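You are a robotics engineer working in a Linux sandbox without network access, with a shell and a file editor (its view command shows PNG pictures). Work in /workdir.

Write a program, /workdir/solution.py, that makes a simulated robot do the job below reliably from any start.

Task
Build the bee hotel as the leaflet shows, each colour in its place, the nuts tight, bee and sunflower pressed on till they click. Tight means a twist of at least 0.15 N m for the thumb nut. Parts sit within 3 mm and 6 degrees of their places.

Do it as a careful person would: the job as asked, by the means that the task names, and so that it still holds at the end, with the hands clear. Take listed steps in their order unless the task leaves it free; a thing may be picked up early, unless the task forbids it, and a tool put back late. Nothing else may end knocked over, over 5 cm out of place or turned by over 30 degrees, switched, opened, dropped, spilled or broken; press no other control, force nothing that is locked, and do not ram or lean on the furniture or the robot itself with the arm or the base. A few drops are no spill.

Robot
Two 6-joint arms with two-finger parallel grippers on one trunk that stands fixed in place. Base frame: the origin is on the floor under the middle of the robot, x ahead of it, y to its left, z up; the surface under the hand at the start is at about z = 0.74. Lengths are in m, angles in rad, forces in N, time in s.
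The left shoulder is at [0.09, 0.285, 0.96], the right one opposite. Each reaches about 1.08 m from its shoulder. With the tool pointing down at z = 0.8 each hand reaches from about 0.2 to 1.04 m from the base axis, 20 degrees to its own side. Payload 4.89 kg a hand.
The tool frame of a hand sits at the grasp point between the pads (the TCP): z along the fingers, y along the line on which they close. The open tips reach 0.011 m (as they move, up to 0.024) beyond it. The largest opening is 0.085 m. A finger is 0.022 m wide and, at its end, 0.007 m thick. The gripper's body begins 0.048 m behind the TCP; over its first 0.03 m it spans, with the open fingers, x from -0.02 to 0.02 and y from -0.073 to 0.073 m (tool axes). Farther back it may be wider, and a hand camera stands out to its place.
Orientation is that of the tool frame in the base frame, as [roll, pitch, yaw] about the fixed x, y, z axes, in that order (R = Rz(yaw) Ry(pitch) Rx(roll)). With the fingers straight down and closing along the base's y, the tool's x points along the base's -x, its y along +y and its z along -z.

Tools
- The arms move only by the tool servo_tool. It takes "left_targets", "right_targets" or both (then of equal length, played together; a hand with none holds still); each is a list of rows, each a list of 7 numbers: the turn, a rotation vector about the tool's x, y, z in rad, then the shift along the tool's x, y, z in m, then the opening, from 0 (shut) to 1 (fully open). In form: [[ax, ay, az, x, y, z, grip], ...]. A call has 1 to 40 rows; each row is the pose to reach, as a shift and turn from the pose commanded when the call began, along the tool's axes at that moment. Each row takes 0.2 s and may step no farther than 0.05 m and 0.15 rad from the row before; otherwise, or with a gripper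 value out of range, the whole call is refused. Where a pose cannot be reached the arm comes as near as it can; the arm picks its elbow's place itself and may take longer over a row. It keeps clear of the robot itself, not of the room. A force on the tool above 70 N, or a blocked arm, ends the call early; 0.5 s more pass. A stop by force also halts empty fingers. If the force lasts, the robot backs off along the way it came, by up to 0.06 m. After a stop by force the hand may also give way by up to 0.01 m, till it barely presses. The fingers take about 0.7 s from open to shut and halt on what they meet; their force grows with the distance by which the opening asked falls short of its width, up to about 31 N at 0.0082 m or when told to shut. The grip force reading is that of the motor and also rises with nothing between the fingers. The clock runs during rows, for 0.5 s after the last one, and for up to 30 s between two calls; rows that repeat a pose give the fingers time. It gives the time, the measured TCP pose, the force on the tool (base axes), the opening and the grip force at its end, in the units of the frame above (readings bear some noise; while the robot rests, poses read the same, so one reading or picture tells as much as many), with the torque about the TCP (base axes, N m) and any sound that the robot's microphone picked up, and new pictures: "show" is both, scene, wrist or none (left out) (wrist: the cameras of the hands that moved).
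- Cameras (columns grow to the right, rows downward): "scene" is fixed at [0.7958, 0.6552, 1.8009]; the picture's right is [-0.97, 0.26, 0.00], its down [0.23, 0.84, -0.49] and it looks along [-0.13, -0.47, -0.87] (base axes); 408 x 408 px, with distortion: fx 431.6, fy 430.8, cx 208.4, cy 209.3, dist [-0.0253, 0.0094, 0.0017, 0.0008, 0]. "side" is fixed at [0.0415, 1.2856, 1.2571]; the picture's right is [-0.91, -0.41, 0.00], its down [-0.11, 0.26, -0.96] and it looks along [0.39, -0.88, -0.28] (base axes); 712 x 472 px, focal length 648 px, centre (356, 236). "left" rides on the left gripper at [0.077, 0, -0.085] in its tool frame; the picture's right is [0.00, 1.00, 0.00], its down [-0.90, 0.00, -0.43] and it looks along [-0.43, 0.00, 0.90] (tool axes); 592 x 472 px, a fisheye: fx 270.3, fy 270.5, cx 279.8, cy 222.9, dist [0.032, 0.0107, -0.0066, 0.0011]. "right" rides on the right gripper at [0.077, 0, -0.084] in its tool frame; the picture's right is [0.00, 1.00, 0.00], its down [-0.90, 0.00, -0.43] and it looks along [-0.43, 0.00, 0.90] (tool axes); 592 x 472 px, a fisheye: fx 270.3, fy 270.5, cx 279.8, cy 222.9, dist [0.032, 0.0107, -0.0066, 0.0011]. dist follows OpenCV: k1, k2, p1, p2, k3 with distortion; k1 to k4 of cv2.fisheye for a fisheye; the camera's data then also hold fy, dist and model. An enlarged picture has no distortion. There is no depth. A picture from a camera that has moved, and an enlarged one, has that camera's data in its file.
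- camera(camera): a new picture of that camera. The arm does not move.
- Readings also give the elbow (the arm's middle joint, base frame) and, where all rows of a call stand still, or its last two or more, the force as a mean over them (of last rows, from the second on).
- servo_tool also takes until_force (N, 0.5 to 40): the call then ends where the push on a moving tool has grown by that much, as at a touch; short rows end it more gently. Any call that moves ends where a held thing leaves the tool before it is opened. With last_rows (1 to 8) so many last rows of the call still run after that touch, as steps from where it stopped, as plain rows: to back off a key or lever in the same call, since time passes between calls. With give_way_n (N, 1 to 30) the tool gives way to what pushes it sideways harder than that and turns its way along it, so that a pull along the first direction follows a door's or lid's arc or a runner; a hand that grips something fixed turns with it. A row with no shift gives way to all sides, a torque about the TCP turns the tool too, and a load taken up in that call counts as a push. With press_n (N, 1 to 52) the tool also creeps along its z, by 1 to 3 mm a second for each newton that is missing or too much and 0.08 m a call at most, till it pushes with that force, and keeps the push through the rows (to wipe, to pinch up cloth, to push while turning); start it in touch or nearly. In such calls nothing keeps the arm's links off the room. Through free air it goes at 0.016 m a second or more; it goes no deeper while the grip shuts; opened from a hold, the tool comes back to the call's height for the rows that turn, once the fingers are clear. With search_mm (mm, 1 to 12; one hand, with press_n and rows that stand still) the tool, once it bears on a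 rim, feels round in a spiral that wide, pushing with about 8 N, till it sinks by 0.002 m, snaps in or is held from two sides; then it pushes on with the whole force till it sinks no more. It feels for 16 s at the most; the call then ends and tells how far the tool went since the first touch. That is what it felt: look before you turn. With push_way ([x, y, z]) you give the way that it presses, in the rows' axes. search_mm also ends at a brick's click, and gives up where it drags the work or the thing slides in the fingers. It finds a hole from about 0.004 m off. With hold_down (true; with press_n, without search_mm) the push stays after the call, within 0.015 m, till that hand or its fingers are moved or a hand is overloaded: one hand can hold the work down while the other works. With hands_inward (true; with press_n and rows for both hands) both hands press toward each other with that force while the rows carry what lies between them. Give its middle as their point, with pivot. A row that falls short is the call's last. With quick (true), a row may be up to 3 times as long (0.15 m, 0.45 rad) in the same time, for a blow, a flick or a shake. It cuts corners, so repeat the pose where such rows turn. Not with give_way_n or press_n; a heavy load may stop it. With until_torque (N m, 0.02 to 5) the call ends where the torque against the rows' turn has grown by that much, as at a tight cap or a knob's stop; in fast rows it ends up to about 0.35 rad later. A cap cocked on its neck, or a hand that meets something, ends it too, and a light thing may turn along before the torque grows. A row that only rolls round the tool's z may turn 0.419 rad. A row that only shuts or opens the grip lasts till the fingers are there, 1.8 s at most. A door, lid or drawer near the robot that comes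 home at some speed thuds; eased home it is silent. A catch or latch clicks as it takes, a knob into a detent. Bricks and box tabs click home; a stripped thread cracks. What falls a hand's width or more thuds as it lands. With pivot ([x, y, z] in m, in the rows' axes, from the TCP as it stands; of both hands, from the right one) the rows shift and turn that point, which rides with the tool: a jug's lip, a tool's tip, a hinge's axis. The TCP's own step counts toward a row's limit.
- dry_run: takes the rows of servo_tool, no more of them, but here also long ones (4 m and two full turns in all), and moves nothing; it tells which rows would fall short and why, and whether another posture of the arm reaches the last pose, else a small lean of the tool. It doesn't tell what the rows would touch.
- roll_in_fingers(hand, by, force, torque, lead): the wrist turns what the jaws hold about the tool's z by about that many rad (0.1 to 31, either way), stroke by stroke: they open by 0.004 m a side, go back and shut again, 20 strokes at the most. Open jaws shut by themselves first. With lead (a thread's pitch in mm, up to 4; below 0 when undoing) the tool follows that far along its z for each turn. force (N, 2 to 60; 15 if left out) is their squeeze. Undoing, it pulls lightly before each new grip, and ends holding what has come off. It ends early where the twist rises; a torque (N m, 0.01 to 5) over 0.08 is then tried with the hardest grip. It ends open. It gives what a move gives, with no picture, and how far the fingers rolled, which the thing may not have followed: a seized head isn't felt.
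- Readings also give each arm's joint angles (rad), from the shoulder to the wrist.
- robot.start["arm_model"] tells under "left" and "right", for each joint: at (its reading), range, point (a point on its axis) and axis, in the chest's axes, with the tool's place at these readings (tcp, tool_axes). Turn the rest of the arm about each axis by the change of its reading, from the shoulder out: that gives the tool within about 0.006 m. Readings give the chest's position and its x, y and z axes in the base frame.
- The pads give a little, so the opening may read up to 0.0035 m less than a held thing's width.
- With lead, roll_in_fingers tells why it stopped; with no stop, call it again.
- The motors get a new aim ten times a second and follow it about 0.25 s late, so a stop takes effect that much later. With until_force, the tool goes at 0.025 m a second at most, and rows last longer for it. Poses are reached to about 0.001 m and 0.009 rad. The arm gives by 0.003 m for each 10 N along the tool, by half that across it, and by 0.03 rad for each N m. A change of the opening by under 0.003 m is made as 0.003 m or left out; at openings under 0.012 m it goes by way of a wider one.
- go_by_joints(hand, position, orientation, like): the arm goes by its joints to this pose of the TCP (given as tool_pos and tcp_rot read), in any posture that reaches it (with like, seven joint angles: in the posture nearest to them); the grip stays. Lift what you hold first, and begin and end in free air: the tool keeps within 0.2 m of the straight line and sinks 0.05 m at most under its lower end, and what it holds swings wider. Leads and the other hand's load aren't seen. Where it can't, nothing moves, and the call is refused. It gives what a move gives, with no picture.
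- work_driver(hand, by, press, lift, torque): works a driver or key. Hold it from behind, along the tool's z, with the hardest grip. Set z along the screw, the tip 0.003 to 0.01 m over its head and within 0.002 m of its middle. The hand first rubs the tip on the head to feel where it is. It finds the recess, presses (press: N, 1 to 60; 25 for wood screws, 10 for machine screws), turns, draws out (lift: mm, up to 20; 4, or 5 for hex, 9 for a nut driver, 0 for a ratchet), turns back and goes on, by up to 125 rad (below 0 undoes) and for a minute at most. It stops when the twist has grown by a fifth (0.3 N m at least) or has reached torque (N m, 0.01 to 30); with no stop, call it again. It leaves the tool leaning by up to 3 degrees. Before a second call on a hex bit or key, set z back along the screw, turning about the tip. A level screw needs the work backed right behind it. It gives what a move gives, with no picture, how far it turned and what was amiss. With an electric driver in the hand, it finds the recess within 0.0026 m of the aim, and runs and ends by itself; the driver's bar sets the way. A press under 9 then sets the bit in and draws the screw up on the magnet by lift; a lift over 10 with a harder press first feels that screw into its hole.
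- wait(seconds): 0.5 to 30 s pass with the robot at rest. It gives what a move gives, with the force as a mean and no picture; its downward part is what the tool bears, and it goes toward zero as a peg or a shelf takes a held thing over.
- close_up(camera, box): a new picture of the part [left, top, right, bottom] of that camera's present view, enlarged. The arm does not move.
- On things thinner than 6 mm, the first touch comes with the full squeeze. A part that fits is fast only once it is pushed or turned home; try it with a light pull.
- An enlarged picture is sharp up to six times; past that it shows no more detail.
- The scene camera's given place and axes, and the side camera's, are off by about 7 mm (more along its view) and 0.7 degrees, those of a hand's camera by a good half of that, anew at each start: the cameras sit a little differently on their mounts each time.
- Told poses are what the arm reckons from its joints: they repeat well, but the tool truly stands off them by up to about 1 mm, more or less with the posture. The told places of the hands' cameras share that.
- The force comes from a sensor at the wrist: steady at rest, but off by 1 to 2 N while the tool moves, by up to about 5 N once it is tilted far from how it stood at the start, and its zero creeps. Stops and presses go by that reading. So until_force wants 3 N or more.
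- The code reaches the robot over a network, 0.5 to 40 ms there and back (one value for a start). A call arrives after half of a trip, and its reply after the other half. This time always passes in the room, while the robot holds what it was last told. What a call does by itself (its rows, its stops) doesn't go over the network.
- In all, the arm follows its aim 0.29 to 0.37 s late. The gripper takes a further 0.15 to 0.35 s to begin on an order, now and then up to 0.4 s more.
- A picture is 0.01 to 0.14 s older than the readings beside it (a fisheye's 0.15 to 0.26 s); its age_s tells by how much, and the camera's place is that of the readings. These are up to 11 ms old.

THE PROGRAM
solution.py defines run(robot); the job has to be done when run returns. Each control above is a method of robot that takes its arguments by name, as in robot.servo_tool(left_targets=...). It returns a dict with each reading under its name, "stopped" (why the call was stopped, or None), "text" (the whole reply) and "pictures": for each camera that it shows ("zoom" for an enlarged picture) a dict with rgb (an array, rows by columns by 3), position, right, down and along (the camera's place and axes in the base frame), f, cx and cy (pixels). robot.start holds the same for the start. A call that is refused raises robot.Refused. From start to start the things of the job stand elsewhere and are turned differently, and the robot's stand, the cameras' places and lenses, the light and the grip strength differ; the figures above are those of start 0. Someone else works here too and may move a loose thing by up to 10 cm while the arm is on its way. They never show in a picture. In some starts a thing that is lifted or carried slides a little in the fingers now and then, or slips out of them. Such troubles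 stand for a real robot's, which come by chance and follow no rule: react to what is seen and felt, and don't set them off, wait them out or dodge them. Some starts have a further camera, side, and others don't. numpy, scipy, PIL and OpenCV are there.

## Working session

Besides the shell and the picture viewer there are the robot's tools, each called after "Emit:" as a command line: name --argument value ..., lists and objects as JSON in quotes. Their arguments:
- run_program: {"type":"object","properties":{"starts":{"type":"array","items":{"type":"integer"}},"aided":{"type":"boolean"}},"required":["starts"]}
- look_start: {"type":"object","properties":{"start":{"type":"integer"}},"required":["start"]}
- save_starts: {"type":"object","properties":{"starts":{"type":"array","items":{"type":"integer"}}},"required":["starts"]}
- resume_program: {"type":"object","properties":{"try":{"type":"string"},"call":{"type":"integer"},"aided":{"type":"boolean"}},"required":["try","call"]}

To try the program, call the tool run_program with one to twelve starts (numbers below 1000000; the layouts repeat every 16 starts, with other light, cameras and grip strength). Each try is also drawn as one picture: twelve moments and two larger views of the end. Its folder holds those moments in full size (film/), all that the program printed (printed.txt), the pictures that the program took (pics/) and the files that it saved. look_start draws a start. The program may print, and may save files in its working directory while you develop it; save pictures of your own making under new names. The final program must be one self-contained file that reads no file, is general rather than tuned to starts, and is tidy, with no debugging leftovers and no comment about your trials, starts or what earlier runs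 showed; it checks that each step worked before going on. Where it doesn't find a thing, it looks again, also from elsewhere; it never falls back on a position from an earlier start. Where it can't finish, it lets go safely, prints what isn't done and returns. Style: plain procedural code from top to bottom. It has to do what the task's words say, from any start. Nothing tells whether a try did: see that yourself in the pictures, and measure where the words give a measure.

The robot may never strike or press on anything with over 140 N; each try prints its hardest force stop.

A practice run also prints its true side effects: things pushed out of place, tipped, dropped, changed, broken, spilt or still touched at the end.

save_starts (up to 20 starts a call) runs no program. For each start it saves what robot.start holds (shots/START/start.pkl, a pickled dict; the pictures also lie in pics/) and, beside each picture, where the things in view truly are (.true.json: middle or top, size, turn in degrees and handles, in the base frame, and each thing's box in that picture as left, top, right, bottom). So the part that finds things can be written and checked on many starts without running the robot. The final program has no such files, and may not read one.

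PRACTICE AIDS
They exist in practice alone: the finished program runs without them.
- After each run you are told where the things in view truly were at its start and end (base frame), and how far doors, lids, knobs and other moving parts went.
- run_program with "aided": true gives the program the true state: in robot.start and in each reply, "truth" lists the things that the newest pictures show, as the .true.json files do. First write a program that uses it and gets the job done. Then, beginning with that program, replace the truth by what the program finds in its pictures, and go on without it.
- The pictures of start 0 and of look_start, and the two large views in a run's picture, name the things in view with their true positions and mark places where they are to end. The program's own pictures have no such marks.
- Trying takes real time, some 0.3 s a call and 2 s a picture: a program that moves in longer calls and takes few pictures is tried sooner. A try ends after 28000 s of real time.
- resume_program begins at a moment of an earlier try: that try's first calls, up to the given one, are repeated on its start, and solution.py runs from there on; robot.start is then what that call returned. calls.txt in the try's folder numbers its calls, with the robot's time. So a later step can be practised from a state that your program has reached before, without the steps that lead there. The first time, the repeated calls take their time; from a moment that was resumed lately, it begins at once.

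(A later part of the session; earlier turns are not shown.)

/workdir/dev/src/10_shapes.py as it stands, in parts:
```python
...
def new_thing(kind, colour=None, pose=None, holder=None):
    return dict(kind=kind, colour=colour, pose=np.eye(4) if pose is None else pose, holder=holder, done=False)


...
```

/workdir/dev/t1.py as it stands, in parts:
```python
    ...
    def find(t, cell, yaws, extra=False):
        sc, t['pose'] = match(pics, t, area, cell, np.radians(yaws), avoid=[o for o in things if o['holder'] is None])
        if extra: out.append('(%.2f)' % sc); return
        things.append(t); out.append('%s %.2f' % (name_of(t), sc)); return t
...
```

```bash
cd /workdir/dev; cat src/10_shapes.py
```

```text
"""Builds the bee hotel: canes, wall slats, rim, thumb nuts, sunflower and bee.

Lengths are in mm and poses are 4 x 4 matrices in the base frame; only the calls to the
robot use metres. A thing's own frame has its origin under its middle, with z up.
"""
import cv2
import numpy as np
from numpy.linalg import inv, norm
from scipy.spatial import ConvexHull
from scipy.spatial.transform import Rotation

HANDS = ('left', 'right')
UP = np.array([0.0, 0.0, 1.0])


# ---------------------------------------------------------------- geometry

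def frame(x=0.0, y=0.0, z=0.0, yaw=0.0):
    c, s = np.cos(yaw), np.sin(yaw)
    return np.array([[c, -s, 0, x], [s, c, 0, y], [0, 0, 1, z], [0, 0, 0, 1.0]])


def twist(six):
    """The pose that turns by six[:3] (a rotation vector) and shifts by six[3:]."""
    pose = np.eye(4)
    pose[:3, :3] = Rotation.from_rotvec(six[:3]).as_matrix()
    pose[:3, 3] = six[3:]
    return pose


def carried(pose, points):
    return points @ pose[:3, :3].T + pose[:3, 3]


def raised(pose, height):
    return frame(z=height) @ pose


def yaw_of(pose):
    return np.arctan2(pose[1, 0], pose[0, 0])


def lean_of(pose):
    return np.arccos(np.clip(pose[2, 2], -1, 1))


def wrapped(angle):
    return (angle + np.pi) % (2 * np.pi) - np.pi


def polar(radius, degrees):
    return radius * np.cos(np.radians(degrees)), radius * np.sin(np.radians(degrees))


def oval(a, b=None, at=(0, 0), turn=0.0, corners=32):
    t = np.arange(corners) * 2 * np.pi / corners
    return np.c_[a * np.cos(t), (b or a) * np.sin(t)] @ frame(yaw=turn)[:2, :2].T + at


def hexagon(apothem):
    return oval(apothem / np.cos(np.pi / 6), turn=np.pi / 6, corners=6)


def oblong(x0, x1, y0, y1):
    return np.array([[x0, y0], [x1, y0], [x1, y1], [x0, y1]], float)


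def at_height(outline, z):
    return np.c_[outline, np.full(len(outline), float(z))]


def along(path, gap):
    """Evenly spread points on a closed path, and the path's direction at each."""
    points, ways = [], []
    for a, b in zip(path, np.roll(path, -1, 0)):
        count = max(1, round(norm(b - a) / gap))
        points.append(a + np.outer((np.arange(count) + 0.5) / count, b - a))
        ways.append(np.tile((b - a) / norm(b - a), (count, 1)))
    return np.vstack(points), np.vstack(ways)


def body(outline, z0, z1, top=None):
    """A convex body: its faces, for sight lines, and points all over it, for clearances."""
    low, high = at_height(outline, z0), at_height(outline if top is None else top, z1)
    faces = np.unique(ConvexHull(np.vstack([low, high])).equations.round(5), axis=0)
    rings = [low + (high - low) * t for t in np.linspace(0, 1, int((z1 - z0) / 9) + 2)]
    rings += [high.mean(0) + (high - high.mean(0)) * t for t in (0.25, 0.5, 0.75)]
    points = np.vstack([np.vstack([ring, along(ring, 5)[0]]) for ring in rings])
    keep = np.unique((points / 3).round(), axis=0, return_index=True)[1]
    return dict(faces=faces, points=points[keep], corners=np.vstack([low, high]))


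def hidden(points, eye, pose, bodies, margin):
    """Which points the bodies, grown by the margin, hide from the eye."""
    points, eye = carried(inv(pose), points), carried(inv(pose), eye)
    result = np.zeros(len(points), bool)
    for one in bodies:
        normals, offsets = one['faces'][:, :3], one['faces'][:, 3]
        rate = (eye - points) @ normals.T + 1e-9
        t = (margin - offsets - points @ normals.T) / rate
        result |= np.where(rate < 0, t, 0).max(1).clip(0) < np.where(rate > 0, t, 1).min(1)
    return result


# ---------------------------------------------------------------- the kit
# bodies: convex pieces.  walls: upright outlines, seen as silhouettes.  lines: edges between
# two colours.  paint: (colour, weight, outline, height), with weights below 0 for "not here".

STUD_RADIUS = 61.5
STUD_ANGLES = (90, 210, 330)
SOCKETS = [(0, 0)] + [polar(29, a) for a in range(0, 360, 60)]
STUDS = [polar(STUD_RADIUS, a) for a in STUD_ANGLES]
PEGS = [polar(STUD_RADIUS, a) for a in (30, 150)]
SLAT = np.array([[-40, -5], [40, -5], [34.3, 5], [-34.3, 5]])
WINGS = [oval(7.5, 3.6, (-1, 4.8 * side), -0.48 * side, 20) for side in (1, -1)]
PETALS = np.array([polar(r, a + b) for a in range(0, 360, 36)
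                   for r, b in ((18.7, 0), (17.0, 10.5), (14.3, 18), (17.0, 25.5))])
RIM_SIDES = [np.vstack([np.roll(hexagon(78), -k, 0)[:2], np.roll(hexagon(46), -k, 0)[1::-1]])
             for k in range(6)]

SHAPES = {
    'cane': dict(
        bodies=[body(oval(11.8, corners=16), 0.8, 53.6)],
        walls=[(oval(11.8), 0.8, 53.6)],
        lines=[at_height(oval(5), 55)],
        paint=[('own', 0.6, oval(8), 55), ('own', 0.2, oval(8), 38), ('own', 0.2, oval(8), 20),
               ('own', -0.3, oval(1.5), 55), ('own', -0.5, oval(16), 55)]),
    'slat': dict(
        bodies=[body(SLAT, 0, 66)],
        walls=[(SLAT, 0, 66)],
        lines=[],
        paint=[('own', 0.7, oblong(-33, 33, -2.5, 2.5), 66), ('own', 0.3, oblong(-33, 33, -2.5, 2.5), 45),
               ('own', -0.7, oblong(-46, 46, -10, 10), 66)]),
    'rim': dict(
        bodies=[body(side, 0, 9) for side in RIM_SIDES] + [body(oval(2, at=p, corners=6), 9, 15) for p in PEGS],
        walls=[(hexagon(78), 0, 9), (hexagon(46)[::-1], 0, 9)],
        lines=[at_height(oval(3.6, at=p, corners=12), 9) for p in STUDS],
        paint=[('teal', 0.5, hexagon(74.5), 9), ('teal', 0.5, hexagon(49), 9),
               ('teal', -0.5, hexagon(83), 9), ('teal', -0.5, hexagon(41), 9)]),
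    'nut': dict(
        bodies=[body(oval(12.9, corners=16), 4.6, 13.4), body(oval(6, corners=8), 0, 4.6)],
        walls=[(oval(12.9), 4.6, 13.4)],
        lines=[at_height(oval(3.3), 14)],
        paint=[('yellow', 0.5, oval(6), 14), ('yellow', 0.5, oval(10), 14), ('yellow', -0.6, oval(17.5), 8),
               ('brown', -0.5, oval(5.5), 14), ('black', -0.5, oval(8), 14), ('white', -0.5, oval(6), 14)]),
    'sunflower': dict(
        bodies=[body(oval(14.3, corners=10, turn=np.pi / 10), 0, 3.3), body(oval(7.5, corners=16), 3.3, 13.4)],
        walls=[(PETALS, 0, 3.3), (oval(7.5), 3.3, 13.4)],
        lines=[],
        paint=[('yellow', 0.4, oval(12.5), 3), ('yellow', 0.1, oval(16, corners=10), 3), ('brown', 0.5, oval(4), 14),
               ('yellow', -0.1, oval(18, corners=10, turn=np.pi / 10), 3), ('yellow', -0.5, oval(23), 3)]),
    'bee': dict(
        bodies=[body(oval(16, 8.4, corners=16), 0, 10.5)],
        walls=[(oval(16, 8.4), 0, 10.5)],
        lines=[at_height(wing, 14.9) for wing in WINGS],
        paint=[('white', 0.2, oval(4.5, 1.5, (-1, 4.8 * side), -0.48 * side), 15) for side in (1, -1)]
        + [('black', 0.2, oval(1, 3, (13, 0)), 11), ('black', 0.1, oval(0.5, 2, (-14, 0)), 10),
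           ('yellow', 0.15, oval(0.5, 4, (8.7, 0)), 13), ('yellow', 0.15, oval(0.5, 4, (-10, 0)), 12),
           ('white', -0.3, oval(22, 16), 5), ('black', -0.3, oval(22, 16), 5), ('yellow', -0.3, oval(22, 16), 5)]),
    'board': dict(
        bodies=[body(hexagon(82), 0, 16), body(hexagon(47), 16, 46), body(oblong(-13, 13, 85, 120), 0, 5)]
        + [body(oval(3, at=p, corners=8), 16, 90) for p in STUDS],
        walls=[(hexagon(82), 0, 16), (hexagon(47), 16, 46)],
        lines=[at_height(oval(12.3, at=p, corners=24), 46) for p in SOCKETS] + [at_height(hexagon(70.85), 16)],
        paint=[('brown', 0.6, hexagon(77), 16), ('brown', 0.2, oblong(-8, 8, 98, 114), 5),
               ('wood', 0.2, hexagon(44), 46), ('brown', -0.6, hexagon(89), 10)]),
    'rack': dict(
        bodies=[body(oblong(-52, 52, -60, 60), 0, 18)],
        walls=[(oblong(-52, 52, -60, 60), 0.5, 18)],
        lines=[],
        paint=[('wood', 0.6, oblong(-47, 47, -55, 55), 18), ('wood', -0.6, oblong(-60, 60, -68, 68), 14)]),
    'leaflet': dict(
        bodies=[body(oblong(0, 200, -211, 211), 0, 262, oblong(148, 152, -211, 211))],
        walls=[],
        lines=[np.array([[0, -211, 2], [150, -211, 263], [150, 211, 263], [0, 211, 2.0]])],
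        paint=[('white', 0.25, oblong(z * 0.577 - 1, z * 0.577 + 1, -204, 204), z) for z in (8, 60)]
        + [('white', 0.125, oval(1, 4, (z * 0.577, y)), z) for z in (8, 60) for y in (-202, 202)]
        + [('white', -0.125, oval(1, 4, (z * 0.577, y)), z) for z in (8, 60) for y in (-224, 224)]
        + [('white', -0.5, oblong(-12, -10, -204, 204), 0)]),
    'table': dict(
        bodies=[], walls=[], lines=[],
        paint=[('table', 1.0, oblong(-380, 380, -630, 630), 0), ('table', -1.0, oblong(-420, 420, -670, 670), 0)]),
}
RACK_SLOTS = [frame(0, y, 8) for y in (-42, 0, 42)]

# The things on the table. One that rests in a rack or on the board has that as its holder,
# and its pose is then given in the holder's frame.
things = []


def new_thing(kind, colour=None, pose=None, holder=None):
    return dict(kind=kind, colour=colour, pose=np.eye(4) if pose is None else pose, holder=holder, done=False)


def pose_of(thing):
    return thing['pose'] if thing['holder'] is None else pose_of(thing['holder']) @ thing['pose']


def set_pose(thing, pose):
    thing['pose'] = pose if thing['holder'] is None else inv(pose_of(thing['holder'])) @ pose


def load_of(holder):
    return [thing for thing in things if thing['holder'] is holder]


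def name_of(thing):
    return ' '.join(word for word in (thing['colour'], thing['kind']) if word)


def first(kind):
    return next((thing for thing in things if thing['kind'] == kind), None)


def others_than(thing):
    return [other for other in things if other is not thing]
```

```bash
cd /workdir/dev; cat src/20_vision.py
```

```text
# ---------------------------------------------------------------- pictures

# Ranges of lightness, red over green and blue over green, as logarithms against the table top.
COLOURS = {
    'table': ((-0.9, 0.6), (-0.05, 0.05), (-0.06, 0.06)),
    'green': ((-1.6, 0.6), (-1.0, -0.07), (-2.0, -0.14)),
    'teal': ((-1.2, 0.6), (-2.0, -0.17), (0.02, 1.0)),
    'beige': ((-0.75, 0.6), (0.0, 0.21), (-0.42, -0.14)),
    'wood': ((-0.8, 0.6), (0.035, 0.2), (-0.32, -0.05)),
    'brown': ((-2.0, -0.5), (0.11, 1.0), (-0.42, 0.1)),
    'yellow': ((-1.3, 0.9), (0.02, 0.6), (-3.0, -0.45)),
    'white': ((-0.7, 0.9), (-0.13, 0.04), (0.05, 0.3)),
    'black': ((-5.0, -0.75), (-0.2, 0.13), (-0.3, 0.5)),
}
SOFTNESS = (0.25, 0.05, 0.06)

camera_error = {hand: np.eye(4) for hand in HANDS}    # true camera pose in the frame of the told one
table_tint = {}                                       # the table's hue as each camera sees it
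table_height = {hand: 740.0 for hand in HANDS}        # as each arm reckons it


def fingertip_reach(opening):
    """How far the fingertips stand beyond the TCP; the fingers swing on 57 mm links."""
    return np.sqrt(57.1 ** 2 - (opening / 2 - 4.9) ** 2) - 32.5


def gripper_boxes(opening):
    """The hand as boxes (x0, x1, y0, y1, z0, z1) in the tool frame; mirror them in y for the rest."""
    tip, y = fingertip_reach(opening), opening / 2
    return np.array([
        [-11, 11, y, y + 7, tip - 38, tip], [-8, 8, y, y + 13, tip - 38, tip - 6],
        [-13, 13, y, y + 19, tip - 44, tip - 34], [-15, 15, y - 2, y + 32, tip - 60, tip - 42],
        [-20, 20, 0, min(y + 48, 70), tip - 76, tip - 56], [-20, 20, 0, 72, -100, -48],
        [-42, 42, 0, 44, -190, -96], [-60, 60, 0, 60, -310, -180],
        [62, 99, 0, 14, -118, -81], [-56, -30, 0, 17, -122, -79]], float)


def camera_pose(pic):
    return pic['told'] @ camera_error[pic['hand']]


def project(pic, points, camera=None):
    q = carried(inv(camera_pose(pic) if camera is None else camera), points)
    off_axis = np.hypot(q[:, 0], q[:, 1]) + 1e-9
    angle = np.arctan2(off_axis, q[:, 2])
    return q[:, :2] * (lens_radius(pic, angle) / off_axis)[:, None] * pic['focal'] + pic['centre']


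def lens_radius(pic, angle):
    if pic['fisheye'] is None:
        return np.tan(np.minimum(angle, 1.5))
    return angle * np.polyval([*pic['fisheye'][::-1], 1], np.minimum(angle, 1.5) ** 2)


def sight_lines(pic, pixels):
    """Unit vectors, in the base frame, along which these pixels look."""
    flat = (pixels - pic['centre']) / pic['focal']
    radius = norm(flat, axis=1) + 1e-9
    angles = np.linspace(0, 1.45, 400)
    angle = np.interp(radius, lens_radius(pic, angles), angles)
    return np.c_[flat * (np.sin(angle) / radius)[:, None], np.cos(angle)] @ camera_pose(pic)[:3, :3].T


def sample(image, pixels):
    return cv2.remap(image, pixels.astype(np.float32), None, cv2.INTER_LINEAR)


def prepare(raw, hand, tool, opening):
    """A hand camera's picture with its geometry, the part that the gripper leaves clear, and its tints."""
    u, _, vt = np.linalg.svd(np.c_[raw['right'], raw['down'], raw['along']])
    told = frame(*np.array(raw['position']) * 1000)
    told[:3, :3] = u @ vt
    pic = dict(hand=hand, told=told, tool=tool, centre=np.array([raw['cx'], raw['cy']]),
               focal=np.array([raw['f'], raw.get('fy', raw['f'])]),
               fisheye=raw['dist'] if raw.get('model') == 'fisheye' else None,
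               rgb=cv2.GaussianBlur(raw['rgb'].astype(np.float32), (0, 0), 0.8), shares={})
    height, width = raw['rgb'].shape[:2]
    grid = np.stack(np.meshgrid(np.arange(2, width, 4), np.arange(2, height, 4)), -1)
    rays = sight_lines(pic, grid.reshape(-1, 2))
    eye = camera_pose(pic)[:3, 3]
    signs = np.array([[1, 0, 0], [-1, 0, 0], [0, 1, 0], [0, -1, 0], [0, 0, 1], [0, 0, -1]])
    boxes = [dict(faces=np.c_[signs * [1, side, 1], -b[1::2].repeat(2) * [1, 0, 1, 0, 1, 0]
                              + b[::2].repeat(2) * [0, 1, 0, 1, 0, 1]])
             for b in gripper_boxes(opening)[:6] for side in (1, -1)]
    clear = ~hidden(eye + 400 * rays, eye, tool, boxes, 2.0)
    if pic['fisheye'] is not None:
        clear &= rays @ told[:3, 2] > np.cos(1.03)
    small = cv2.erode(clear.reshape(grid.shape[:2]).astype(np.float32), np.ones((3, 3)))
    pic['clear'] = cv2.resize(small, (width, height))
    logs = np.log(pic['rgb'] + 8)
    tints = np.dstack([logs[..., 1], logs[..., 0] - logs[..., 1], logs[..., 2] - logs[..., 1]])
    seen = tints[2::4, 2::4].reshape(-1, 3)[clear]
    if hand not in table_tint:
        table_tint[hand] = np.median(tints[2::4, 2::4].reshape(-1, 3)[clear & (rays[:, 2] < -0.85)], axis=0)[1:]
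    hue = table_tint[hand]
    for _ in range(3):
        bare = (norm(seen[:, 1:] - hue, axis=1) < 0.045) & (seen[:, 0] > np.percentile(seen[:, 0], 90) - 0.7)
        if bare.sum() > 200:
            hue = np.median(seen[bare, 1:], axis=0)
    lightness = np.percentile(seen[bare, 0], 60) if bare.sum() > 200 else np.percentile(seen[:, 0], 85)
    pic['tints'] = (tints - np.r_[lightness, hue]).astype(np.float32)
    return pic


def share_of(pic, colour):
    """For each pixel, from 0 to 1, how far it has this colour."""
    if colour not in pic['shares']:
        share = 1.0
        for k, ((low, high), soft) in enumerate(zip(COLOURS[colour], SOFTNESS)):
            tint = pic['tints'][..., k]
            share = share * np.clip(np.minimum(tint - low, high - tint) / soft + 0.5, 0, 1)
        pic['shares'][colour] = share
    return pic['shares'][colour]


# ---------------------------------------------------------------- finding things by their colours

def paint_of(thing):
    """The colours of a thing, and of what rests in it, as (colour, weight, points in its frame)."""
    marks = []
    for one in [thing] + load_of(thing):
        place = np.eye(4) if one is thing else one['pose']
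        for colour, weight, outline, z in SHAPES[one['kind']]['paint']:
            points = at_height(outline, z)
            points = along(points, 2)[0] if len(outline) < 10 else points
            marks.append((one['colour'] if colour == 'own' else colour, weight, carried(place, points)))
    total = sum(weight for _, weight, _ in marks if weight > 0)
    return [(colour, weight / total, points) for colour, weight, points in marks]


def plan_view(pics, colour, z, xs, ys):
    """A map of a colour on the level z above the table, merged from all the pictures."""
    total, weights = 0.0, 1e-3
    for pic in pics:
        key = (z, xs[0], ys[0], len(xs), len(ys))
        if key not in pic.setdefault('levels', {}):
            points = np.stack(np.meshgrid(xs, ys, [table_height[pic['hand']] + z], indexing='ij'), -1).reshape(-1, 3)
            pixels = project(pic, points).reshape(len(xs), len(ys), 2).astype(np.float32)
            steepness = (pic['told'][2, 3] - points[:, 2]) / norm(points - pic['told'][:3, 3], axis=1)
            weight = sample(pic['clear'], pixels) * (steepness ** 4).reshape(len(xs), len(ys))
            pic['levels'][key] = pixels, weight.astype(np.float32)
        pixels, weight = pic['levels'][key]
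        total, weights = total + weight * sample(share_of(pic, colour), pixels), weights + weight
    return (total / weights).astype(np.float32)


def match(pics, thing, area, cell, yaws, base=0.0, avoid=()):
    """The upright pose, with its middle within the area, at which the thing's colours fit best."""
    marks = paint_of(thing)
    half = int(max(norm(points[:, :2], axis=1).max() for _, _, points in marks) / cell) + 1
    xs = np.arange(area[0] - half * cell, area[1] + (half + 1) * cell, cell)
    ys = np.arange(area[2] - half * cell, area[3] + (half + 1) * cell, cell)
    layers = {}
    for colour, weight, points in marks:
        layers.setdefault((colour, round(points[:, 2].mean() + base)), []).append((weight, points))
    maps = {key: plan_view(pics, *key, xs, ys) for key in layers}
    xs, ys = xs[half:-half], ys[half:-half]
    taken = np.zeros((len(xs), len(ys)), np.uint8)
    for other in avoid:
        for one in SHAPES[other['kind']]['bodies']:
            corners = (carried(pose_of(other), one['corners'])[:, :2] - [xs[0], ys[0]]) / cell
            cv2.fillConvexPoly(taken, cv2.convexHull(corners[:, ::-1].round().astype(np.int32)), 1)
    taken = cv2.dilate(taken, np.ones((3, 3), np.uint8), iterations=max(1, int(7 / cell)))
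    best = -np.inf, None
    for yaw in yaws:
        score = -9.0 * taken
        for key, parts in layers.items():
            kernel = np.zeros((2 * half + 1, 2 * half + 1), np.float32)
            for weight, points in parts:
                cells = (carried(frame(yaw=yaw), points)[:, :2] / cell).round().astype(int) + half
                np.add.at(kernel, (cells[:, 0], cells[:, 1]), weight / len(points))
            score = score + cv2.matchTemplate(maps[key], kernel, cv2.TM_CCORR)
        i, j = np.unravel_index(score.argmax(), score.shape)
        if score[i, j] > best[0]:
            best = float(score[i, j]), frame(xs[i], ys[j], table_height[pics[0]['hand']] + base, yaw)
    return best


def around(pose, radius):
    return pose[0, 3] - radius, pose[0, 3] + radius, pose[1, 3] - radius, pose[1, 3] + radius


# ---------------------------------------------------------------- measuring things by their edges

def edges_in_view(pic, thing, pose, others):
    """Points on those edges of a thing that the picture should show, in the thing's frame, with directions."""
    shape = SHAPES[thing['kind']]
    eye = camera_pose(pic)[:3, 3]
    own_eye = carried(inv(pose), eye)
    found = [along(line, 3) for line in shape['lines']]
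    for outline, z0, z1 in shape['walls']:
        sides = np.roll(outline, -1, 0) - outline
        facing = (sides[:, ::-1] * [1, -1] * (own_eye[:2] - outline)).sum(1) > 0
        for z, sign in ((z0, 1), (z1, -1)):
            points, ways = along(at_height(outline, z), 3)
            shown = sign * (ways[:, 1::-1] * [1, -1] * (own_eye - points)[:, :2]).sum(1) * (own_eye[2] - z) > 0
            found.append((points[shown], ways[shown]))
        for corner in outline[facing != np.roll(facing, 1)]:
            zs = np.arange(z0 + 1.5, z1 - 1, 2.5)
            if norm(own_eye[:2] - corner) > 0.15 * abs(own_eye[2]):
                found.append((np.c_[np.tile(corner, (len(zs), 1)), zs], np.tile(UP, (len(zs), 1))))
    points, ways = (np.vstack(part) for part in zip(*found))
    world = carried(pose, points)
    keep = ~hidden(world, eye, pose, shape['bodies'], -0.3) & (sample(pic['clear'], project(pic, world)[None])[0] > 0.99)
    for other in others:
        place = pose @ other['pose'] if other['holder'] is thing else pose_of(other)
        if norm(place[:2, 3] - pose[:2, 3]) < 260:
            keep &= ~hidden(world, eye, place, SHAPES[other['kind']]['bodies'], 0.3 if other is thing['holder'] else 1.2)
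    return points[keep], ways[keep]


def observe(pic, thing, pose, window, others):
    """Looks across each expected edge, window mm to both sides, for the sharpest change of colour."""
    points, ways = edges_in_view(pic, thing, pose, others)
    if len(points) == 0:
        return dict(pic=pic, points=points, pixels=np.zeros((0, 2)), across=np.zeros((0, 2)), expected=0, scale=1.0)
    pixels = project(pic, carried(pose, points))
    run = project(pic, carried(pose, points + 0.1 * ways)) - pixels
    run /= norm(run, axis=1, keepdims=True) + 1e-12
    across = run[:, ::-1] * [1, -1]
    scale = pic['focal'][0] / norm(carried(pose, points).mean(0) - pic['told'][:3, 3])
    width = max(2.0, window * scale)
    steps = np.arange(-width - 1, width + 1.01, 0.5)
    lines = pixels[:, None] + across[:, None] * steps[:, None]
    profile = sum(sample(pic['rgb'], lines + run[:, None] * shift) for shift in (-1.5, 0, 1.5)) / 3
    change = norm(profile[:, 2:] - profile[:, :-2], axis=2)
    before, here, after = change[:, :-2], change[:, 1:-1], change[:, 2:]
    peaks = here * (here >= before) * (here >= after)
    k = np.arange(len(points)), np.argmax(np.sqrt(peaks) * np.exp(-0.5 * (steps[2:-2] / width) ** 2), axis=1)
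    offset = steps[2:-2][k[1]] + 0.25 * (before - after)[k] / np.minimum((before - 2 * here + after)[k], -1e-6)
    good = peaks[k] > max(2.0, 2.2 * np.percentile(change, 20))
    return dict(pic=pic, points=points[good], pixels=(pixels + across * offset[:, None])[good],
                across=across[good], expected=len(points), scale=scale)


def misses(seen, pose, camera=None):
    """How far, in mm, the observed edges lie from where this pose puts them."""
    pixels = project(seen['pic'], carried(pose, seen['points']), camera)
    return ((pixels - seen['pixels']) * seen['across']).sum(1) / seen['scale']


def solve(residuals, start, slack, noise):
    """Robust least squares for a correction whose parts are each expected within their slack of 0."""
    slack = np.array(slack, float)
    free = slack > 0

    def spread(x):
        full = np.zeros(len(slack))
        full[free] = x * slack[free]
        return full

    x = start[free] / slack[free]
    for _ in range(3):
        r = residuals(spread(x)) / noise
        slope = np.array([residuals(spread(x + 1e-3 * unit)) / noise - r for unit in np.eye(len(x))]).T / 1e-3
        step = np.zeros(len(x))
        for _ in range(6):
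            weighted = slope.T * 0.5 / (1 + (r + slope @ step) ** 2)
            step = -np.linalg.solve(weighted @ slope + np.eye(len(x)), weighted @ r + x)
        x = x + step
    return spread(x)


def measure(pics, thing, guess, slack, windows=(2.0, 1.0, 0.6), axes=None):
    """Fits a thing's edges. The correction is a twist in the given axes, or in the thing's own.

    Returns the pose, and the share and the number of the expected edge points that were found there."""
    axes = guess if axes is None else axes
    others = others_than(thing)
    six = np.zeros(6)

    def posed(change):
        return axes @ twist(change) @ inv(axes) @ guess

    for window in windows:
        seen = [observe(pic, thing, posed(six), window, others) for pic in pics]
        if sum(len(one['points']) for one in seen) < 8:
            return guess, 0.0, 0
        six = solve(lambda change: np.concatenate([misses(one, posed(change)) for one in seen]),
                    six, slack, max(0.2, window / 3))
    hits = sum(int((abs(misses(one, posed(six))) < max(0.35, 0.7 / one['scale'])).sum()) for one in seen)
    return posed(six), hits / sum(one['expected'] for one in seen), hits
```

```bash
cd /workdir/dev; cat lib.py data.py t1.py base.py; cat ../solution.py
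```

```text
import glob
for _f in sorted(glob.glob('/workdir/dev/src/[0-8]*.py')): exec(compile(open(_f).read(), _f, 'exec'))
def reply_pic(r, hand, key=None):
    T = frame(*np.array(r[hand + '_tool_pos']) * 1000); T[:3, :3] = Rotation.from_euler('xyz', r[hand + '_tcp_rot']).as_matrix()
    return prepare(r['pictures'][key or hand], hand, T, r[hand + '_grip_width'] * 1000)
def overlay(pic, L=None, scale=1):
    im = np.ascontiguousarray((pic['rgb'][..., ::-1] * (0.6 + 0.4 * pic['clear'][..., None])).astype(np.uint8))
    if scale != 1: im = cv2.resize(im, None, fx=scale, fy=scale)
    for t in (things if L is None else L):
        if t['kind'] == 'table': continue
        P, _ = edges_in_view(pic, t, pose_of(t), others_than(t))
        if len(P):
            for u in project(pic, carried(pose_of(t), P)): cv2.circle(im, tuple(np.round(((u + .5) * scale - .5) * 16).astype(int)), 12, (255, 0, 255), -1, cv2.LINE_AA, 4)
    return im
import pickle, json, glob, numpy as np
def survey(s):
    R = pickle.load(open('/workdir/runs/%s_start%d/survey.pkl' % ('004' if s < 8 else '005', s), 'rb'))
    return R
def truth(s):
    T = {}
    for f in glob.glob(f'/workdir/shots/{s}/pics/*.true.json'):
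        for t in json.load(open(f))['things']: T[(t['name'], tuple(t['centre']))] = t
    return list(T.values())
exec(open('lib.py').read())
from data import survey, truth
import time, sys
np.set_printoptions(precision=1, suppress=True, linewidth=200)
def calibrate_from(pics, board):
    hand = pics[0]['hand']; seen = []
    for pic in pics:
        sc, pose = match([pic], board, around(board['pose'], 25), 1.5, yaw_of(board['pose']) + np.radians([-4, -2, 0, 2, 4]))
        pose, share, n = measure([pic], board, pose, [.03, .03, .05, 8, 8, 15], (5, 4, 3, 2, 1))
        if share > 0.6 and n > 200: seen.append(observe(pic, board, pose, 1, []))
    g = board['pose']
    x = np.zeros(12)
    for noise in (5, 1, .3):
        x = solve(lambda x: np.concatenate([misses(o, g @ twist(x[:6]), o['pic']['told'] @ twist(x[6:])) for o in seen]), x, [0, 0, .1, 20, 20, 0.5, .01, .01, .01, 4, 4, 8], noise)
    camera_error[hand] = twist(x[6:]); board['pose'] = g @ twist(x[:6])
    return len(seen), x[9:]
for s in map(int, sys.argv[1:]):
    t0 = time.time(); things.clear(); table_tint.clear()
    for h in HANDS: camera_error[h] = np.eye(4)
    R = survey(s); pics = [reply_pic(r, h) for r in R[:3] for h in HANDS]
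    table = new_thing('table'); sc, table['pose'] = match(pics, table, (600, 950, -300, 100), 10, [0]); 
    x, y = table['pose'][:2, 3]; area = (x - 390, x + 390, y - 640, y + 640)
    out = ['table %.2f %d %d' % (sc, x, y)]
    def find(t, cell, yaws, extra=False):
        sc, t['pose'] = match(pics, t, area, cell, np.radians(yaws), avoid=[o for o in things if o['holder'] is None])
        if extra: out.append('(%.2f)' % sc); return
        things.append(t); out.append('%s %.2f' % (name_of(t), sc)); return t
    find(new_thing('leaflet'), 5, range(-8, 9, 2))
    board = find(new_thing('board'), 4, range(0, 360, 6))
    for h in HANDS: out.append(str(calibrate_from([p for p in pics if p['hand'] == h], board)))
    for p in pics: p['levels'] = {}
    find(new_thing('rim'), 4, range(0, 60, 6))
    for c in ('yellow', 'white'):
        rack = new_thing('rack'); things.extend(new_thing('slat', c, p, rack) for p in RACK_SLOTS); find(rack, 3, range(-180, 0, 5))
    for c, n in (('green', 3), ('brown', 1), ('beige', 3)):
        for k in range(n): find(new_thing('cane', c), 2, [0])
        find(new_thing('cane', c), 2, [0], True)
    find(new_thing('sunflower'), 2, [0]); find(new_thing('sunflower'), 2, [0], True)
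    find(new_thing('bee'), 2, range(0, 360, 20)); find(new_thing('bee'), 2, range(0, 360, 20), True)
    for k in range(3): find(new_thing('nut'), 2, [0])
    find(new_thing('nut'), 2, [0], True)
    err = []
    for t in truth(s):
        kind = [k for k in SHAPES if k in t['name']][0]
        c = [pose_of(o) @ [0, 12.8 * (kind == 'board'), 0, 1] for o in things if o['kind'] == kind and (o['colour'] or '') in t['name']]
        err.append(min(norm(p[:2] - np.array(t['centre'][:2]) * 1000) for p in c))
    print(s, 'maxerr %.1f' % max(err), '%.0fs' % (time.time() - t0), ' '.join(out).replace(' cane', '').replace('array', ''))
    cv2.imwrite('../pics/det%d.png' % s, np.hstack([overlay(p)[:400] for p in (pics[2], pics[3], pics[5])]))
import numpy as np, cv2, pickle
from scipy.spatial.transform import Rotation as Rot
SH = {'left': np.array([0.06, 0.42, 0.96]), 'right': np.array([0.06, -0.42, 0.96])}
S = {}
def down(yaw, pitch=0.0):
    return (Rot.from_euler('z', yaw) * Rot.from_euler('y', -pitch)).as_matrix() @ np.diag([-1., 1, -1])
def init(robot):
    S['r'] = robot.start; S['robot'] = robot; S['left'] = S['right'] = 1.0
def pose(h):
    return np.array(S['r'][h + '_tool_pos']), Rot.from_euler('xyz', S['r'][h + '_tcp_rot']).as_matrix()
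def call(name, **kw):
    r = getattr(S['robot'], name)(**kw)
    if 'left_tool_pos' in r: S['r'] = r
    return r
def move(h, p=None, R=None, g=None, step=0.045, hold=2, **kw):
    p0, R0 = pose(h)
    p = p0 if p is None else np.array(p, float)
    R = R0 if R is None else R
    if g is not None: S[h] = g
    d = R0.T @ (p - p0); w = Rot.from_matrix(R0.T @ R).as_rotvec()
    n = int(max(1, np.ceil(np.linalg.norm(d) / step), np.ceil(np.linalg.norm(w) / 0.14)))
    rows = [list(w * min(k, n) / n) + list(d * min(k, n) / n) + [S[h]] for k in range(1, n + 1 + hold)]
    return call('servo_tool', **{h + '_targets': rows}, **kw)
def proj(c, P):
    d = np.array(P) - c['position']
    x, y, z = d @ c['right'], d @ c['down'], d @ c['along']
    if c.get('model') != 'fisheye':
        return c['cx'] + c['f'] * x / z, c['cy'] + c['f'] * y / z
    r = np.hypot(x, y); t = np.arctan2(r, z); k = c['dist']
    td = t * (1 + k[0]*t**2 + k[1]*t**4 + k[2]*t**6 + k[3]*t**8)
    return c['cx'] + c['f'] * td * x / r, c['cy'] + c['fy'] * td * y / r
def view(h, P, radius, yaw, lean, dist, off=0.2):
    """camera sees P from dist, the sight line leaning from the vertical by lean"""
    R = down(yaw, lean - 0.445 + off)
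    d = np.array([np.cos(yaw) * np.sin(lean), np.sin(yaw) * np.sin(lean), -np.cos(lean)])
    r = move(h, np.array(P) - dist * d - R @ np.array([0.077, 0, -0.084]), R, hold=3, show='wrist')
    c = r['pictures'][h]
    u, v = proj(c, P); half = radius / dist * 270
    z = call('close_up', camera=h, box=[int(max(0, u - half)), int(max(0, v - half)), int(u + half), int(v + half)])['pictures']['zoom']
    return dict(hand=h, wide=c, zoom=z, pose=pose(h), reading={k: v for k, v in r.items() if k != 'pictures'})
import numpy as np, cv2, pickle
from scipy.spatial.transform import Rotation as Rot
SH = {'left': np.array([0.06, 0.42, 0.96]), 'right': np.array([0.06, -0.42, 0.96])}
S = {}
def down(yaw, pitch=0.0):
    return (Rot.from_euler('z', yaw) * Rot.from_euler('y', -pitch)).as_matrix() @ np.diag([-1., 1, -1])
def init(robot):
    S['r'] = robot.start; S['robot'] = robot; S['left'] = S['right'] = 1.0
def pose(h):
    return np.array(S['r'][h + '_tool_pos']), Rot.from_euler('xyz', S['r'][h + '_tcp_rot']).as_matrix()
def call(name, **kw):
    r = getattr(S['robot'], name)(**kw)
    if 'left_tool_pos' in r: S['r'] = r
    return r
def move(h, p=None, R=None, g=None, step=0.045, hold=2, **kw):
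    p0, R0 = pose(h)
    p = p0 if p is None else np.array(p, float)
    R = R0 if R is None else R
    if g is not None: S[h] = g
    d = R0.T @ (p - p0); w = Rot.from_matrix(R0.T @ R).as_rotvec()
    n = int(max(1, np.ceil(np.linalg.norm(d) / step), np.ceil(np.linalg.norm(w) / 0.14)))
    rows = [list(w * min(k, n) / n) + list(d * min(k, n) / n) + [S[h]] for k in range(1, n + 1 + hold)]
    return call('servo_tool', **{h + '_targets': rows}, **kw)
def proj(c, P):
    d = np.array(P) - c['position']
    x, y, z = d @ c['right'], d @ c['down'], d @ c['along']
    if c.get('model') != 'fisheye':
        return c['cx'] + c['f'] * x / z, c['cy'] + c['f'] * y / z
    r = np.hypot(x, y); t = np.arctan2(r, z); k = c['dist']
    td = t * (1 + k[0]*t**2 + k[1]*t**4 + k[2]*t**6 + k[3]*t**8)
    return c['cx'] + c['f'] * td * x / r, c['cy'] + c['fy'] * td * y / r
def view(h, P, radius, yaw, lean, dist, off=0.2):
    """camera sees P from dist, the sight line leaning from the vertical by lean"""
    R = down(yaw, lean - 0.445 + off)
    d = np.array([np.cos(yaw) * np.sin(lean), np.sin(yaw) * np.sin(lean), -np.cos(lean)])
    r = move(h, np.array(P) - dist * d - R @ np.array([0.077, 0, -0.084]), R, hold=3, show='wrist')
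    c = r['pictures'][h]
    u, v = proj(c, P); half = radius / dist * 270
    z = call('close_up', camera=h, box=[int(max(0, u - half)), int(max(0, v - half)), int(u + half), int(v + half)])['pictures']['zoom']
    return dict(hand=h, wide=c, zoom=z, pose=pose(h), reading={k: v for k, v in r.items() if k != 'pictures'})

def run(robot):
    init(robot)
    D = {}
    def rec(name, *a, **k):
        v = view(*a, **k); D.setdefault(name, []).append(v)
    # gripper pictures
    side = robot.start['pictures']['side']
    P = np.array([0.42, 0.55, 1.04])
    d = P - side['position']; yaw = np.arctan2(d[1], d[0]); el = np.arctan2(-d[2], np.hypot(d[0], d[1]))
    for spin, gs in ((0, (1.0, 0.5, 0.25, 0.0)), (np.pi / 2, (0.0,)), (np.pi * 0.99, (0.0,))):
        R = down(yaw, -el) @ Rot.from_euler('z', -spin).as_matrix()
        for g in gs:
            r = move('left', P, R, g=g, hold=7)
            u, v = proj(side, P + [0, 0, 0.075])
            z = call('close_up', camera='side', box=[int(u - 90), int(v - 90), int(u + 90), int(v + 90)])['pictures']['zoom']
            w = call('camera', camera='left')['pictures']['left']
            D.setdefault('grip', []).append(dict(zoom=z, wide=w, pose=pose('left'), w=r['left_grip_width']))
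    move('left', [0.5, 0.6, 1.1], down(0), g=1.0)
    B = [0.478, -0.015, 0.775]
    for yaw, lean, dist in ((0, 0, 0.27), (1.5, 0.1, 0.27), (2.9, 0.0, 0.24), (1.5, 0.6, 0.27), (0.3, 0.6, 0.27), (-1.0, 0.5, 0.27), (-2.2, 0.2, 0.27), (-1, 0, 0.4), (0, 0.3, 0.22)):
        rec('board', 'right', B, 0.115, yaw, lean, dist)
    move('right', [0.6, -0.1, 1.0], down(0))
    for name, P, rad in (('flower', [0.648, -0.075, 0.748], 0.03), ('cane', [0.739, -0.07, 0.77], 0.045), ('rack', [0.639, -0.185, 0.78], 0.08), ('bee', [0.69, -0.375, 0.748], 0.05), ('rim', [0.889, -0.457, 0.748], 0.11)):
        for yaw, lean, dist in ((0, 0.0, 0.26), (0, 0.8, 0.33), (1.4, 0.5, 0.28), (-1.4, 0.6, 0.3)):
            if name == 'rim' and yaw: lean = 0.35
            rec(name, 'right', P, rad, yaw, lean, dist)
        move('right', [0.7, -0.2, 1.05], down(0))
    for yaw, lean, dist in ((0, 0.0, 0.26), (0.7, 0.9, 0.33), (1.4, 0.5, 0.28), (0, 0.9, 0.36)):
        rec('nut', 'right', [0.806, 0.11, 0.747], 0.03, yaw, lean, dist)
    pickle.dump(D, open('geo.pkl', 'wb'))
```

View /workdir/start0/pics/000_right.png

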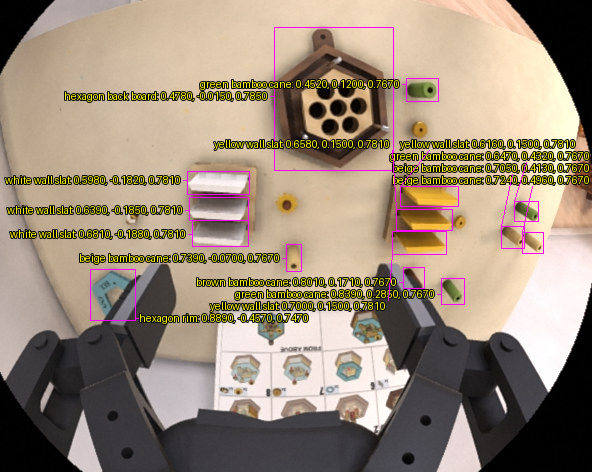

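```bash
cd /workdir; ls runs/003_start0 runs/006_start0 pics; python3 -c "
import pickle
d=pickle.load(open('shots/0/start.pkl','rb'))
print(d.keys()); print(d['arm_model']); print(d['text'][:1500])"
```

```text
pics:
all_scene.png
det0.png
det11.png
det4.png
m_bee.png
m_cane.png
m_nut.png
m_peg.png
m_rack.png
m_rim.png
m_slat.png
s.png
s2.png

runs/003_start0:
bee.png
bee2.png
board2.png
calls.txt
film
film.png
flower.png
flower2.png
leaf.png
panel0.png
panel1.png
panel2.png
panel3.png
panel4.png
panel5.png
panel6.png
panel7.png
panel8.png
panel9.png
pics
printed.txt
rack.png
rack2.png
rim.png
rim2.png
solution.py

runs/006_start0:
calls.txt
film
film.png
geo.pkl
pics
printed.txt
solution.py
dict_keys(['stopped', 'text', 'time_s', 'left_tool_pos', 'left_tcp_rot', 'left_ft_force', 'left_torque', 'left_grip_width', 'left_grip_force', 'left_joint angles', 'left_elbow', 'right_tool_pos', 'right_tcp_rot', 'right_ft_force', 'right_torque', 'right_grip_width', 'right_grip_force', 'right_joint angles', 'right_elbow', 'chest position', 'chest axes', 'pictures', 'arm_model'])
{'left': {'at': [-0.21852, 0.1665, 0.0, 1.76645, 1.93243, 1.56975, -0.21782], 'range': [[-2.96706, 2.96706], [-1.65806, 1.95477], [0.0, 0.0], [0.03491, 2.86234], [-1.15192, 4.76475], [-2.96706, 2.96706], [-3.05433, 3.05433]], 'point': [[0.06, 0.42, 0.0], [0.0899, 0.2853, 0.0], [0.0899, 0.2853, 0.0], [0.1303, 0.4284, 0.4191], [0.4882, 0.5079, 0.2802], [0.5157, 0.3839, 0.2802], [0.6133, 0.4055, 0.1801]], 'axis': [[0.0, 0.0, -1.0], [-0.2168, 0.9762, 0.0], [0.0, 0.0, 0.0], [-0.2168, 0.9762, 0.0], [0.2168, -0.9762, 0.0], [0.9762, 0.2168, -0.0006], [0.0004, 0.0011, 1.0]], 'slides': [False, False, False, False, False, False, False], 'tcp': [0.6132, 0.4053, 0.0381], 'tool_axes': [[-1.0, -0.0007, 0.0004], [-0.0007,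 1.0, -0.0011], [-0.0004, -0.0011, -1.0]]}, 'right': {'at': [0.35081, 0.19809, 0.0, 1.4954, 1.69437, 1.56992, 0.35151], 'range': [[-2.96706, 2.96706], [-1.65806, 1.95477], [0.0, 0.0], [0.03491, 2.86234], [-1.15192, 4.76475], [-2.96706, 2.96706], [-3.05433, 3.05433]], 'point': [[0.06, -0.42, 0.0], [0.0126, -0.2904, 0.0], [0.0126, -0.2904, 0.0], [0.1361, -0.3847, 0.4167], [0.5015, -0.251, 0.3687], [0.4578, -0.1317, 0.3687], [0.5518, -0.0972, 0.2688]], 'axis': [[0.0, 0.0, 1.0], [-0.3437, 0.9391, 0.0], [0.0, 0.0, 0.0], [-0.3437, 0.9391, 0.0], [0.3437, -0.9391, 0.0], [-0.9391, -0.3437, -0.0009], [0.0005, 0.0012, -1.0]], 'slides': [False, False, False, False, False, False, False], 'tcp': [0.5519, -0.097, 0.1268], 'tool_axes': [[-1.0, 0.0007, -0.0005], [0.0007, 1.0, 0.0012], [0.0005, 0.0012, -1.0]]}}
time_s: 0.0
left_tool_pos: [0.6134, 0.4051, 0.998]
left_tcp_rot: [-3.14, 0.0, 3.141]
left_ft_force: [0.0, 0.0, 0.0]
left_torque: [0.0, 0.0, 0.0]
left_grip_width: 0.0851
left_grip_force: 0.1
left_joint angles: [-0.218, 0.166, 0.0, 1.766, 1.932, 1.569, -0.218]
left_elbow: [0.1298, 0.4282, 1.3789]
right_tool_pos: [0.5518, -0.0972, 1.0868]
right_tcp_rot: [3.14, 0.0, 3.14]
right_ft_force: [0.0, 0.0, 0.0]
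right_torque: [0.0, 0.0, 0.0]
right_grip_width: 0.0851
right_grip_force: 0.1
right_joint angles: [0.351, 0.197, 0.0, 1.496, 1.695, 1.569, 0.351]
right_elbow: [0.136, -0.3851, 1.3772]
chest position: [-0.0, 0.0003, 0.9601]
chest axes: [[1.0, -0.0002, 0.0], [0.0002, 1.0, 0.0], [0.0, 0.0, 1.0]]
```

View /workdir/runs/003_start0/leaf.png

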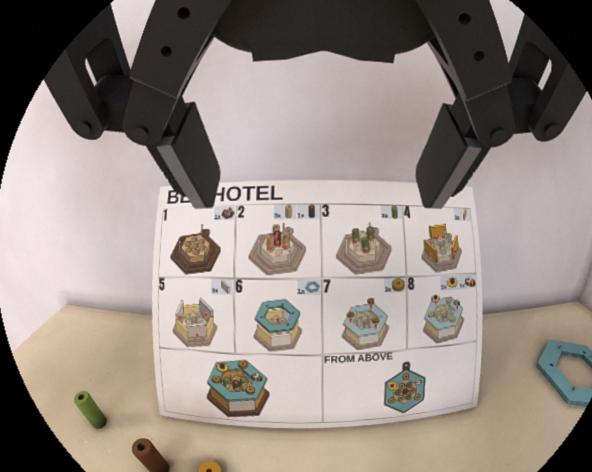

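```bash
cd /workdir/dev; python3 - <<'E'
import re
s=open('t1.py').read()
s=s.replace("""    find(new_thing('sunflower'), 2, [0]); find(new_thing('sunflower'), 2, [0], True)
    find(new_thing('bee'), 2, range(0, 360, 20)); find(new_thing('bee'), 2, range(0, 360, 20), True)
    for k in range(3): find(new_thing('nut'), 2, [0])
    find(new_thing('nut'), 2, [0], True)
""","""    find(new_thing('sunflower'), 2, [0])
    for k in range(3): find(new_thing('nut'), 2, [0])
    find(new_thing('bee'), 2, range(0, 360, 20)); find(new_thing('bee'), 2, range(0, 360, 20), True)
    find(new_thing('nut'), 2, [0], True); find(new_thing('sunflower'), 2, [0], True)
    things.append(table); import pickle; pickle.dump(things, open('layout%d.pkl' % s, 'wb')); things.pop()
""")
open('t1.py','w').write(s)
E
(python3 t1.py 0 1 2 3 4 5 6 7 > /tmp/a.txt 2>&1 &  python3 t1.py 8 9 10 11 12 13 14 15 > /tmp/b.txt 2>&1; wait); cat /tmp/a.txt /tmp/b.txt | sed 's/leaflet/L/; s/sunflower/F/; s/beige/bg/g; s/green/g/g; s/nut/n/g'
```

```text
0 maxerr 10.8 22s table 0.86 700 -50 L 0.87 board 0.80 (2, ([-0.1, -1. ,  6.1])) (2, ([-0.3, -0.7,  8.2])) rim 0.88 rack 0.68 rack 0.73 g 0.62 g 0.62 g 0.60 (0.26) brown 0.57 (0.21) bg 0.76 bg 0.67 bg 0.56 (0.23) F 0.65 n 0.89 n 0.86 n 0.84 bee 0.55 (0.31) (0.15) (0.40)
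1 maxerr 12.0 19s table 0.85 790 -100 L 0.86 board 0.78 (3, ([-0. ,  1.6,  8.4])) (3, ([ -0.4,  -3.9, -10.5])) rim 0.88 rack 0.55 rack 0.73 g 0.67 g 0.62 g 0.61 (0.25) brown 0.49 (0.31) bg 0.82 bg 0.74 bg 0.67 (0.40) F 0.64 n 0.85 n 0.82 n 0.78 bee 0.30 (0.30) (0.21) (0.39)
2 maxerr 6.1 19s table 0.87 790 -50 L 0.87 board 0.64 (3, ([ 0.1, -6.1, -5.7])) (3, ([-0.2,  4.9,  5.1])) rim 0.81 rack 0.66 rack 0.65 g 0.69 g 0.64 g 0.52 (0.31) brown 0.62 (0.32) bg 0.79 bg 0.68 bg 0.46 (0.18) F 0.70 n 0.91 n 0.87 n 0.86 bee 0.52 (0.33) (0.18) (0.42)
3 maxerr 7.2 17s table 0.87 700 -50 L 0.88 board 0.83 (2, ([-0. ,  0.6, -4.2])) (2, ([ 0.4, -0.9,  5.7])) rim 0.94 rack 0.71 rack 0.69 g 0.70 g 0.60 g 0.55 (0.31) brown 0.71 (0.23) bg 0.85 bg 0.80 bg 0.68 (0.16) F 0.77 n 0.88 n 0.78 n 0.77 bee 0.53 (0.32) (0.19) (0.21)
4 maxerr 4.8 19s table 0.83 730 -190 L 0.87 board 0.91 (2, ([ 0. , -0.8,  0.7])) (3, ([-0.2,  4.8,  6.1])) rim 0.81 rack 0.68 rack 0.79 g 0.58 g 0.57 g 0.57 (0.22) brown 0.51 (0.29) bg 0.77 bg 0.56 bg 0.51 (0.20) F 0.80 n 0.82 n 0.81 n 0.78 bee 0.44 (0.44) (0.14) (0.45)
5 maxerr 9.2 16s table 0.84 700 -140 L 0.85 board 0.86 (3, ([0.1, 6.2, 9.6])) (3, ([0.1, 0.7, 6.4])) rim 0.79 rack 0.69 rack 0.77 g 0.70 g 0.62 g 0.62 (0.24) brown 0.60 (0.22) bg 0.93 bg 0.88 bg 0.72 (0.18) F 0.77 n 0.90 n 0.90 n 0.90 bee 0.45 (0.36) (0.12) (0.49)
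6 maxerr 8.1 20s table 0.84 760 -140 L 0.84 board 0.86 (3, ([ 0.4,  4. , -3.9])) (3, ([ 0.8, -1.4, 11.7])) rim 0.84 rack 0.69 rack 0.75 g 0.85 g 0.65 g 0.63 (0.25) brown 0.64 (0.26) bg 0.87 bg 0.84 bg 0.74 (0.20) F 0.82 n 0.93 n 0.89 n 0.88 bee 0.51 (0.42) (0.17) (0.37)
7 maxerr 11.2 20s table 0.86 790 -150 L 0.84 board 0.81 (3, ([ 0.1,  7.3, -3.7])) (2, ([-0.4,  3.5, -2.1])) rim 0.94 rack 0.69 rack 0.69 g 0.81 g 0.57 g 0.55 (0.28) brown 0.59 (0.32) bg 0.84 bg 0.73 bg 0.70 (0.15) F 0.73 n 0.91 n 0.90 n 0.80 bee 0.57 (0.36) (0.16) (0.39)
8 maxerr 11.2 21s table 0.87 740 -50 L 0.85 board 0.64 (3, ([ -0.3,   1.2, -11.6])) (3, ([-0.2,  4. ,  2. ])) rim 0.88 rack 0.68 rack 0.67 g 0.78 g 0.74 g 0.67 (0.19) brown 0.64 (0.21) bg 0.84 bg 0.80 bg 0.65 (0.28) F 0.70 n 0.82 n 0.78 n 0.61 bee 0.38 (0.36) (0.16) (0.35)
9 maxerr 4.0 20s table 0.84 710 -140 L 0.86 board 0.83 (2, ([-0.1, -0.7,  3.5])) (3, ([0.2, 2.6, 3. ])) rim 0.89 rack 0.72 rack 0.78 g 0.89 g 0.73 g 0.69 (0.10) brown 0.58 (0.27) bg 0.81 bg 0.80 bg 0.70 (0.29) F 0.75 n 0.92 n 0.90 n 0.89 bee 0.46 (0.36) (0.19) (0.32)
10 maxerr 10.3 21s table 0.88 750 -50 L 0.87 board 0.71 (3, ([0.1, 5.8, 2.1])) (3, ([-0.1, -1.8, -1.1])) rim 0.87 rack 0.70 rack 0.74 g 0.65 g 0.62 g 0.57 (0.26) brown 0.56 (0.23) bg 0.73 bg 0.73 bg 0.65 (0.19) F 0.72 n 0.83 n 0.78 n 0.67 bee 0.27 (0.26) (0.27) (0.47)
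11 maxerr 5.1 21s table 0.82 850 -160 L 0.83 board 0.76 (3, ([ 0.1, -5.1, -1.8])) (3, ([-0.5,  1.2,  9.2])) rim 0.83 rack 0.67 rack 0.76 g 0.84 g 0.58 g 0.51 (0.27) brown 0.51 (0.29) bg 0.85 bg 0.76 bg 0.76 (0.18) F 0.78 n 0.88 n 0.85 n 0.74 bee 0.32 (0.31) (0.19) (0.37)
12 maxerr 15.1 21s table 0.85 740 -100 L 0.87 board 0.69 (3, ([0.3, 6.6, 1.5])) (3, ([-0.4, -4.1, -3.3])) rim 0.74 rack 0.57 rack 0.72 g 0.59 g 0.59 g 0.35 (0.19) brown 0.34 (0.23) bg 0.83 bg 0.81 bg 0.78 (0.23) F 0.58 n 0.84 n 0.80 n 0.45 bee 0.36 (0.33) (0.40) (0.27)
13 maxerr 9.7 22s table 0.87 790 -40 L 0.87 board 0.79 (2, ([-0.1,  2.2,  3.3])) (2, ([0.1, 9.6, 8.6])) rim 0.84 rack 0.68 rack 0.72 g 0.72 g 0.61 g 0.58 (0.27) brown 0.62 (0.26) bg 0.77 bg 0.76 bg 0.54 (0.23) F 0.73 n 0.85 n 0.82 n 0.76 bee 0.32 (0.31) (0.19) (0.47)
14 maxerr 10.5 18s table 0.85 790 -130 L 0.81 board 0.80 (3, ([ 0.4,  4.9, 12.5])) (3, ([-0.3, -1.4,  0.7])) rim 0.84 rack 0.55 rack 0.71 g 0.75 g 0.51 g 0.40 (0.21) brown 0.72 (0.27) bg 0.70 bg 0.56 bg 0.43 (0.26) F 0.65 n 0.82 n 0.80 n 0.74 bee 0.48 (0.29) (0.28) (0.36)
15 maxerr 9.1 15s table 0.82 710 -90 L 0.86 board 0.76 (2, ([ 0.4,  0.5, -4. ])) (3, ([-0.5,  3. , -1.6])) rim 0.87 rack 0.61 rack 0.72 g 0.71 g 0.60 g 0.48 (0.17) brown 0.48 (0.27) bg 0.82 bg 0.72 bg 0.48 (0.23) F 0.75 n 0.86 n 0.79 n 0.68 bee 0.46 (0.38) (0.17) (0.40)
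```

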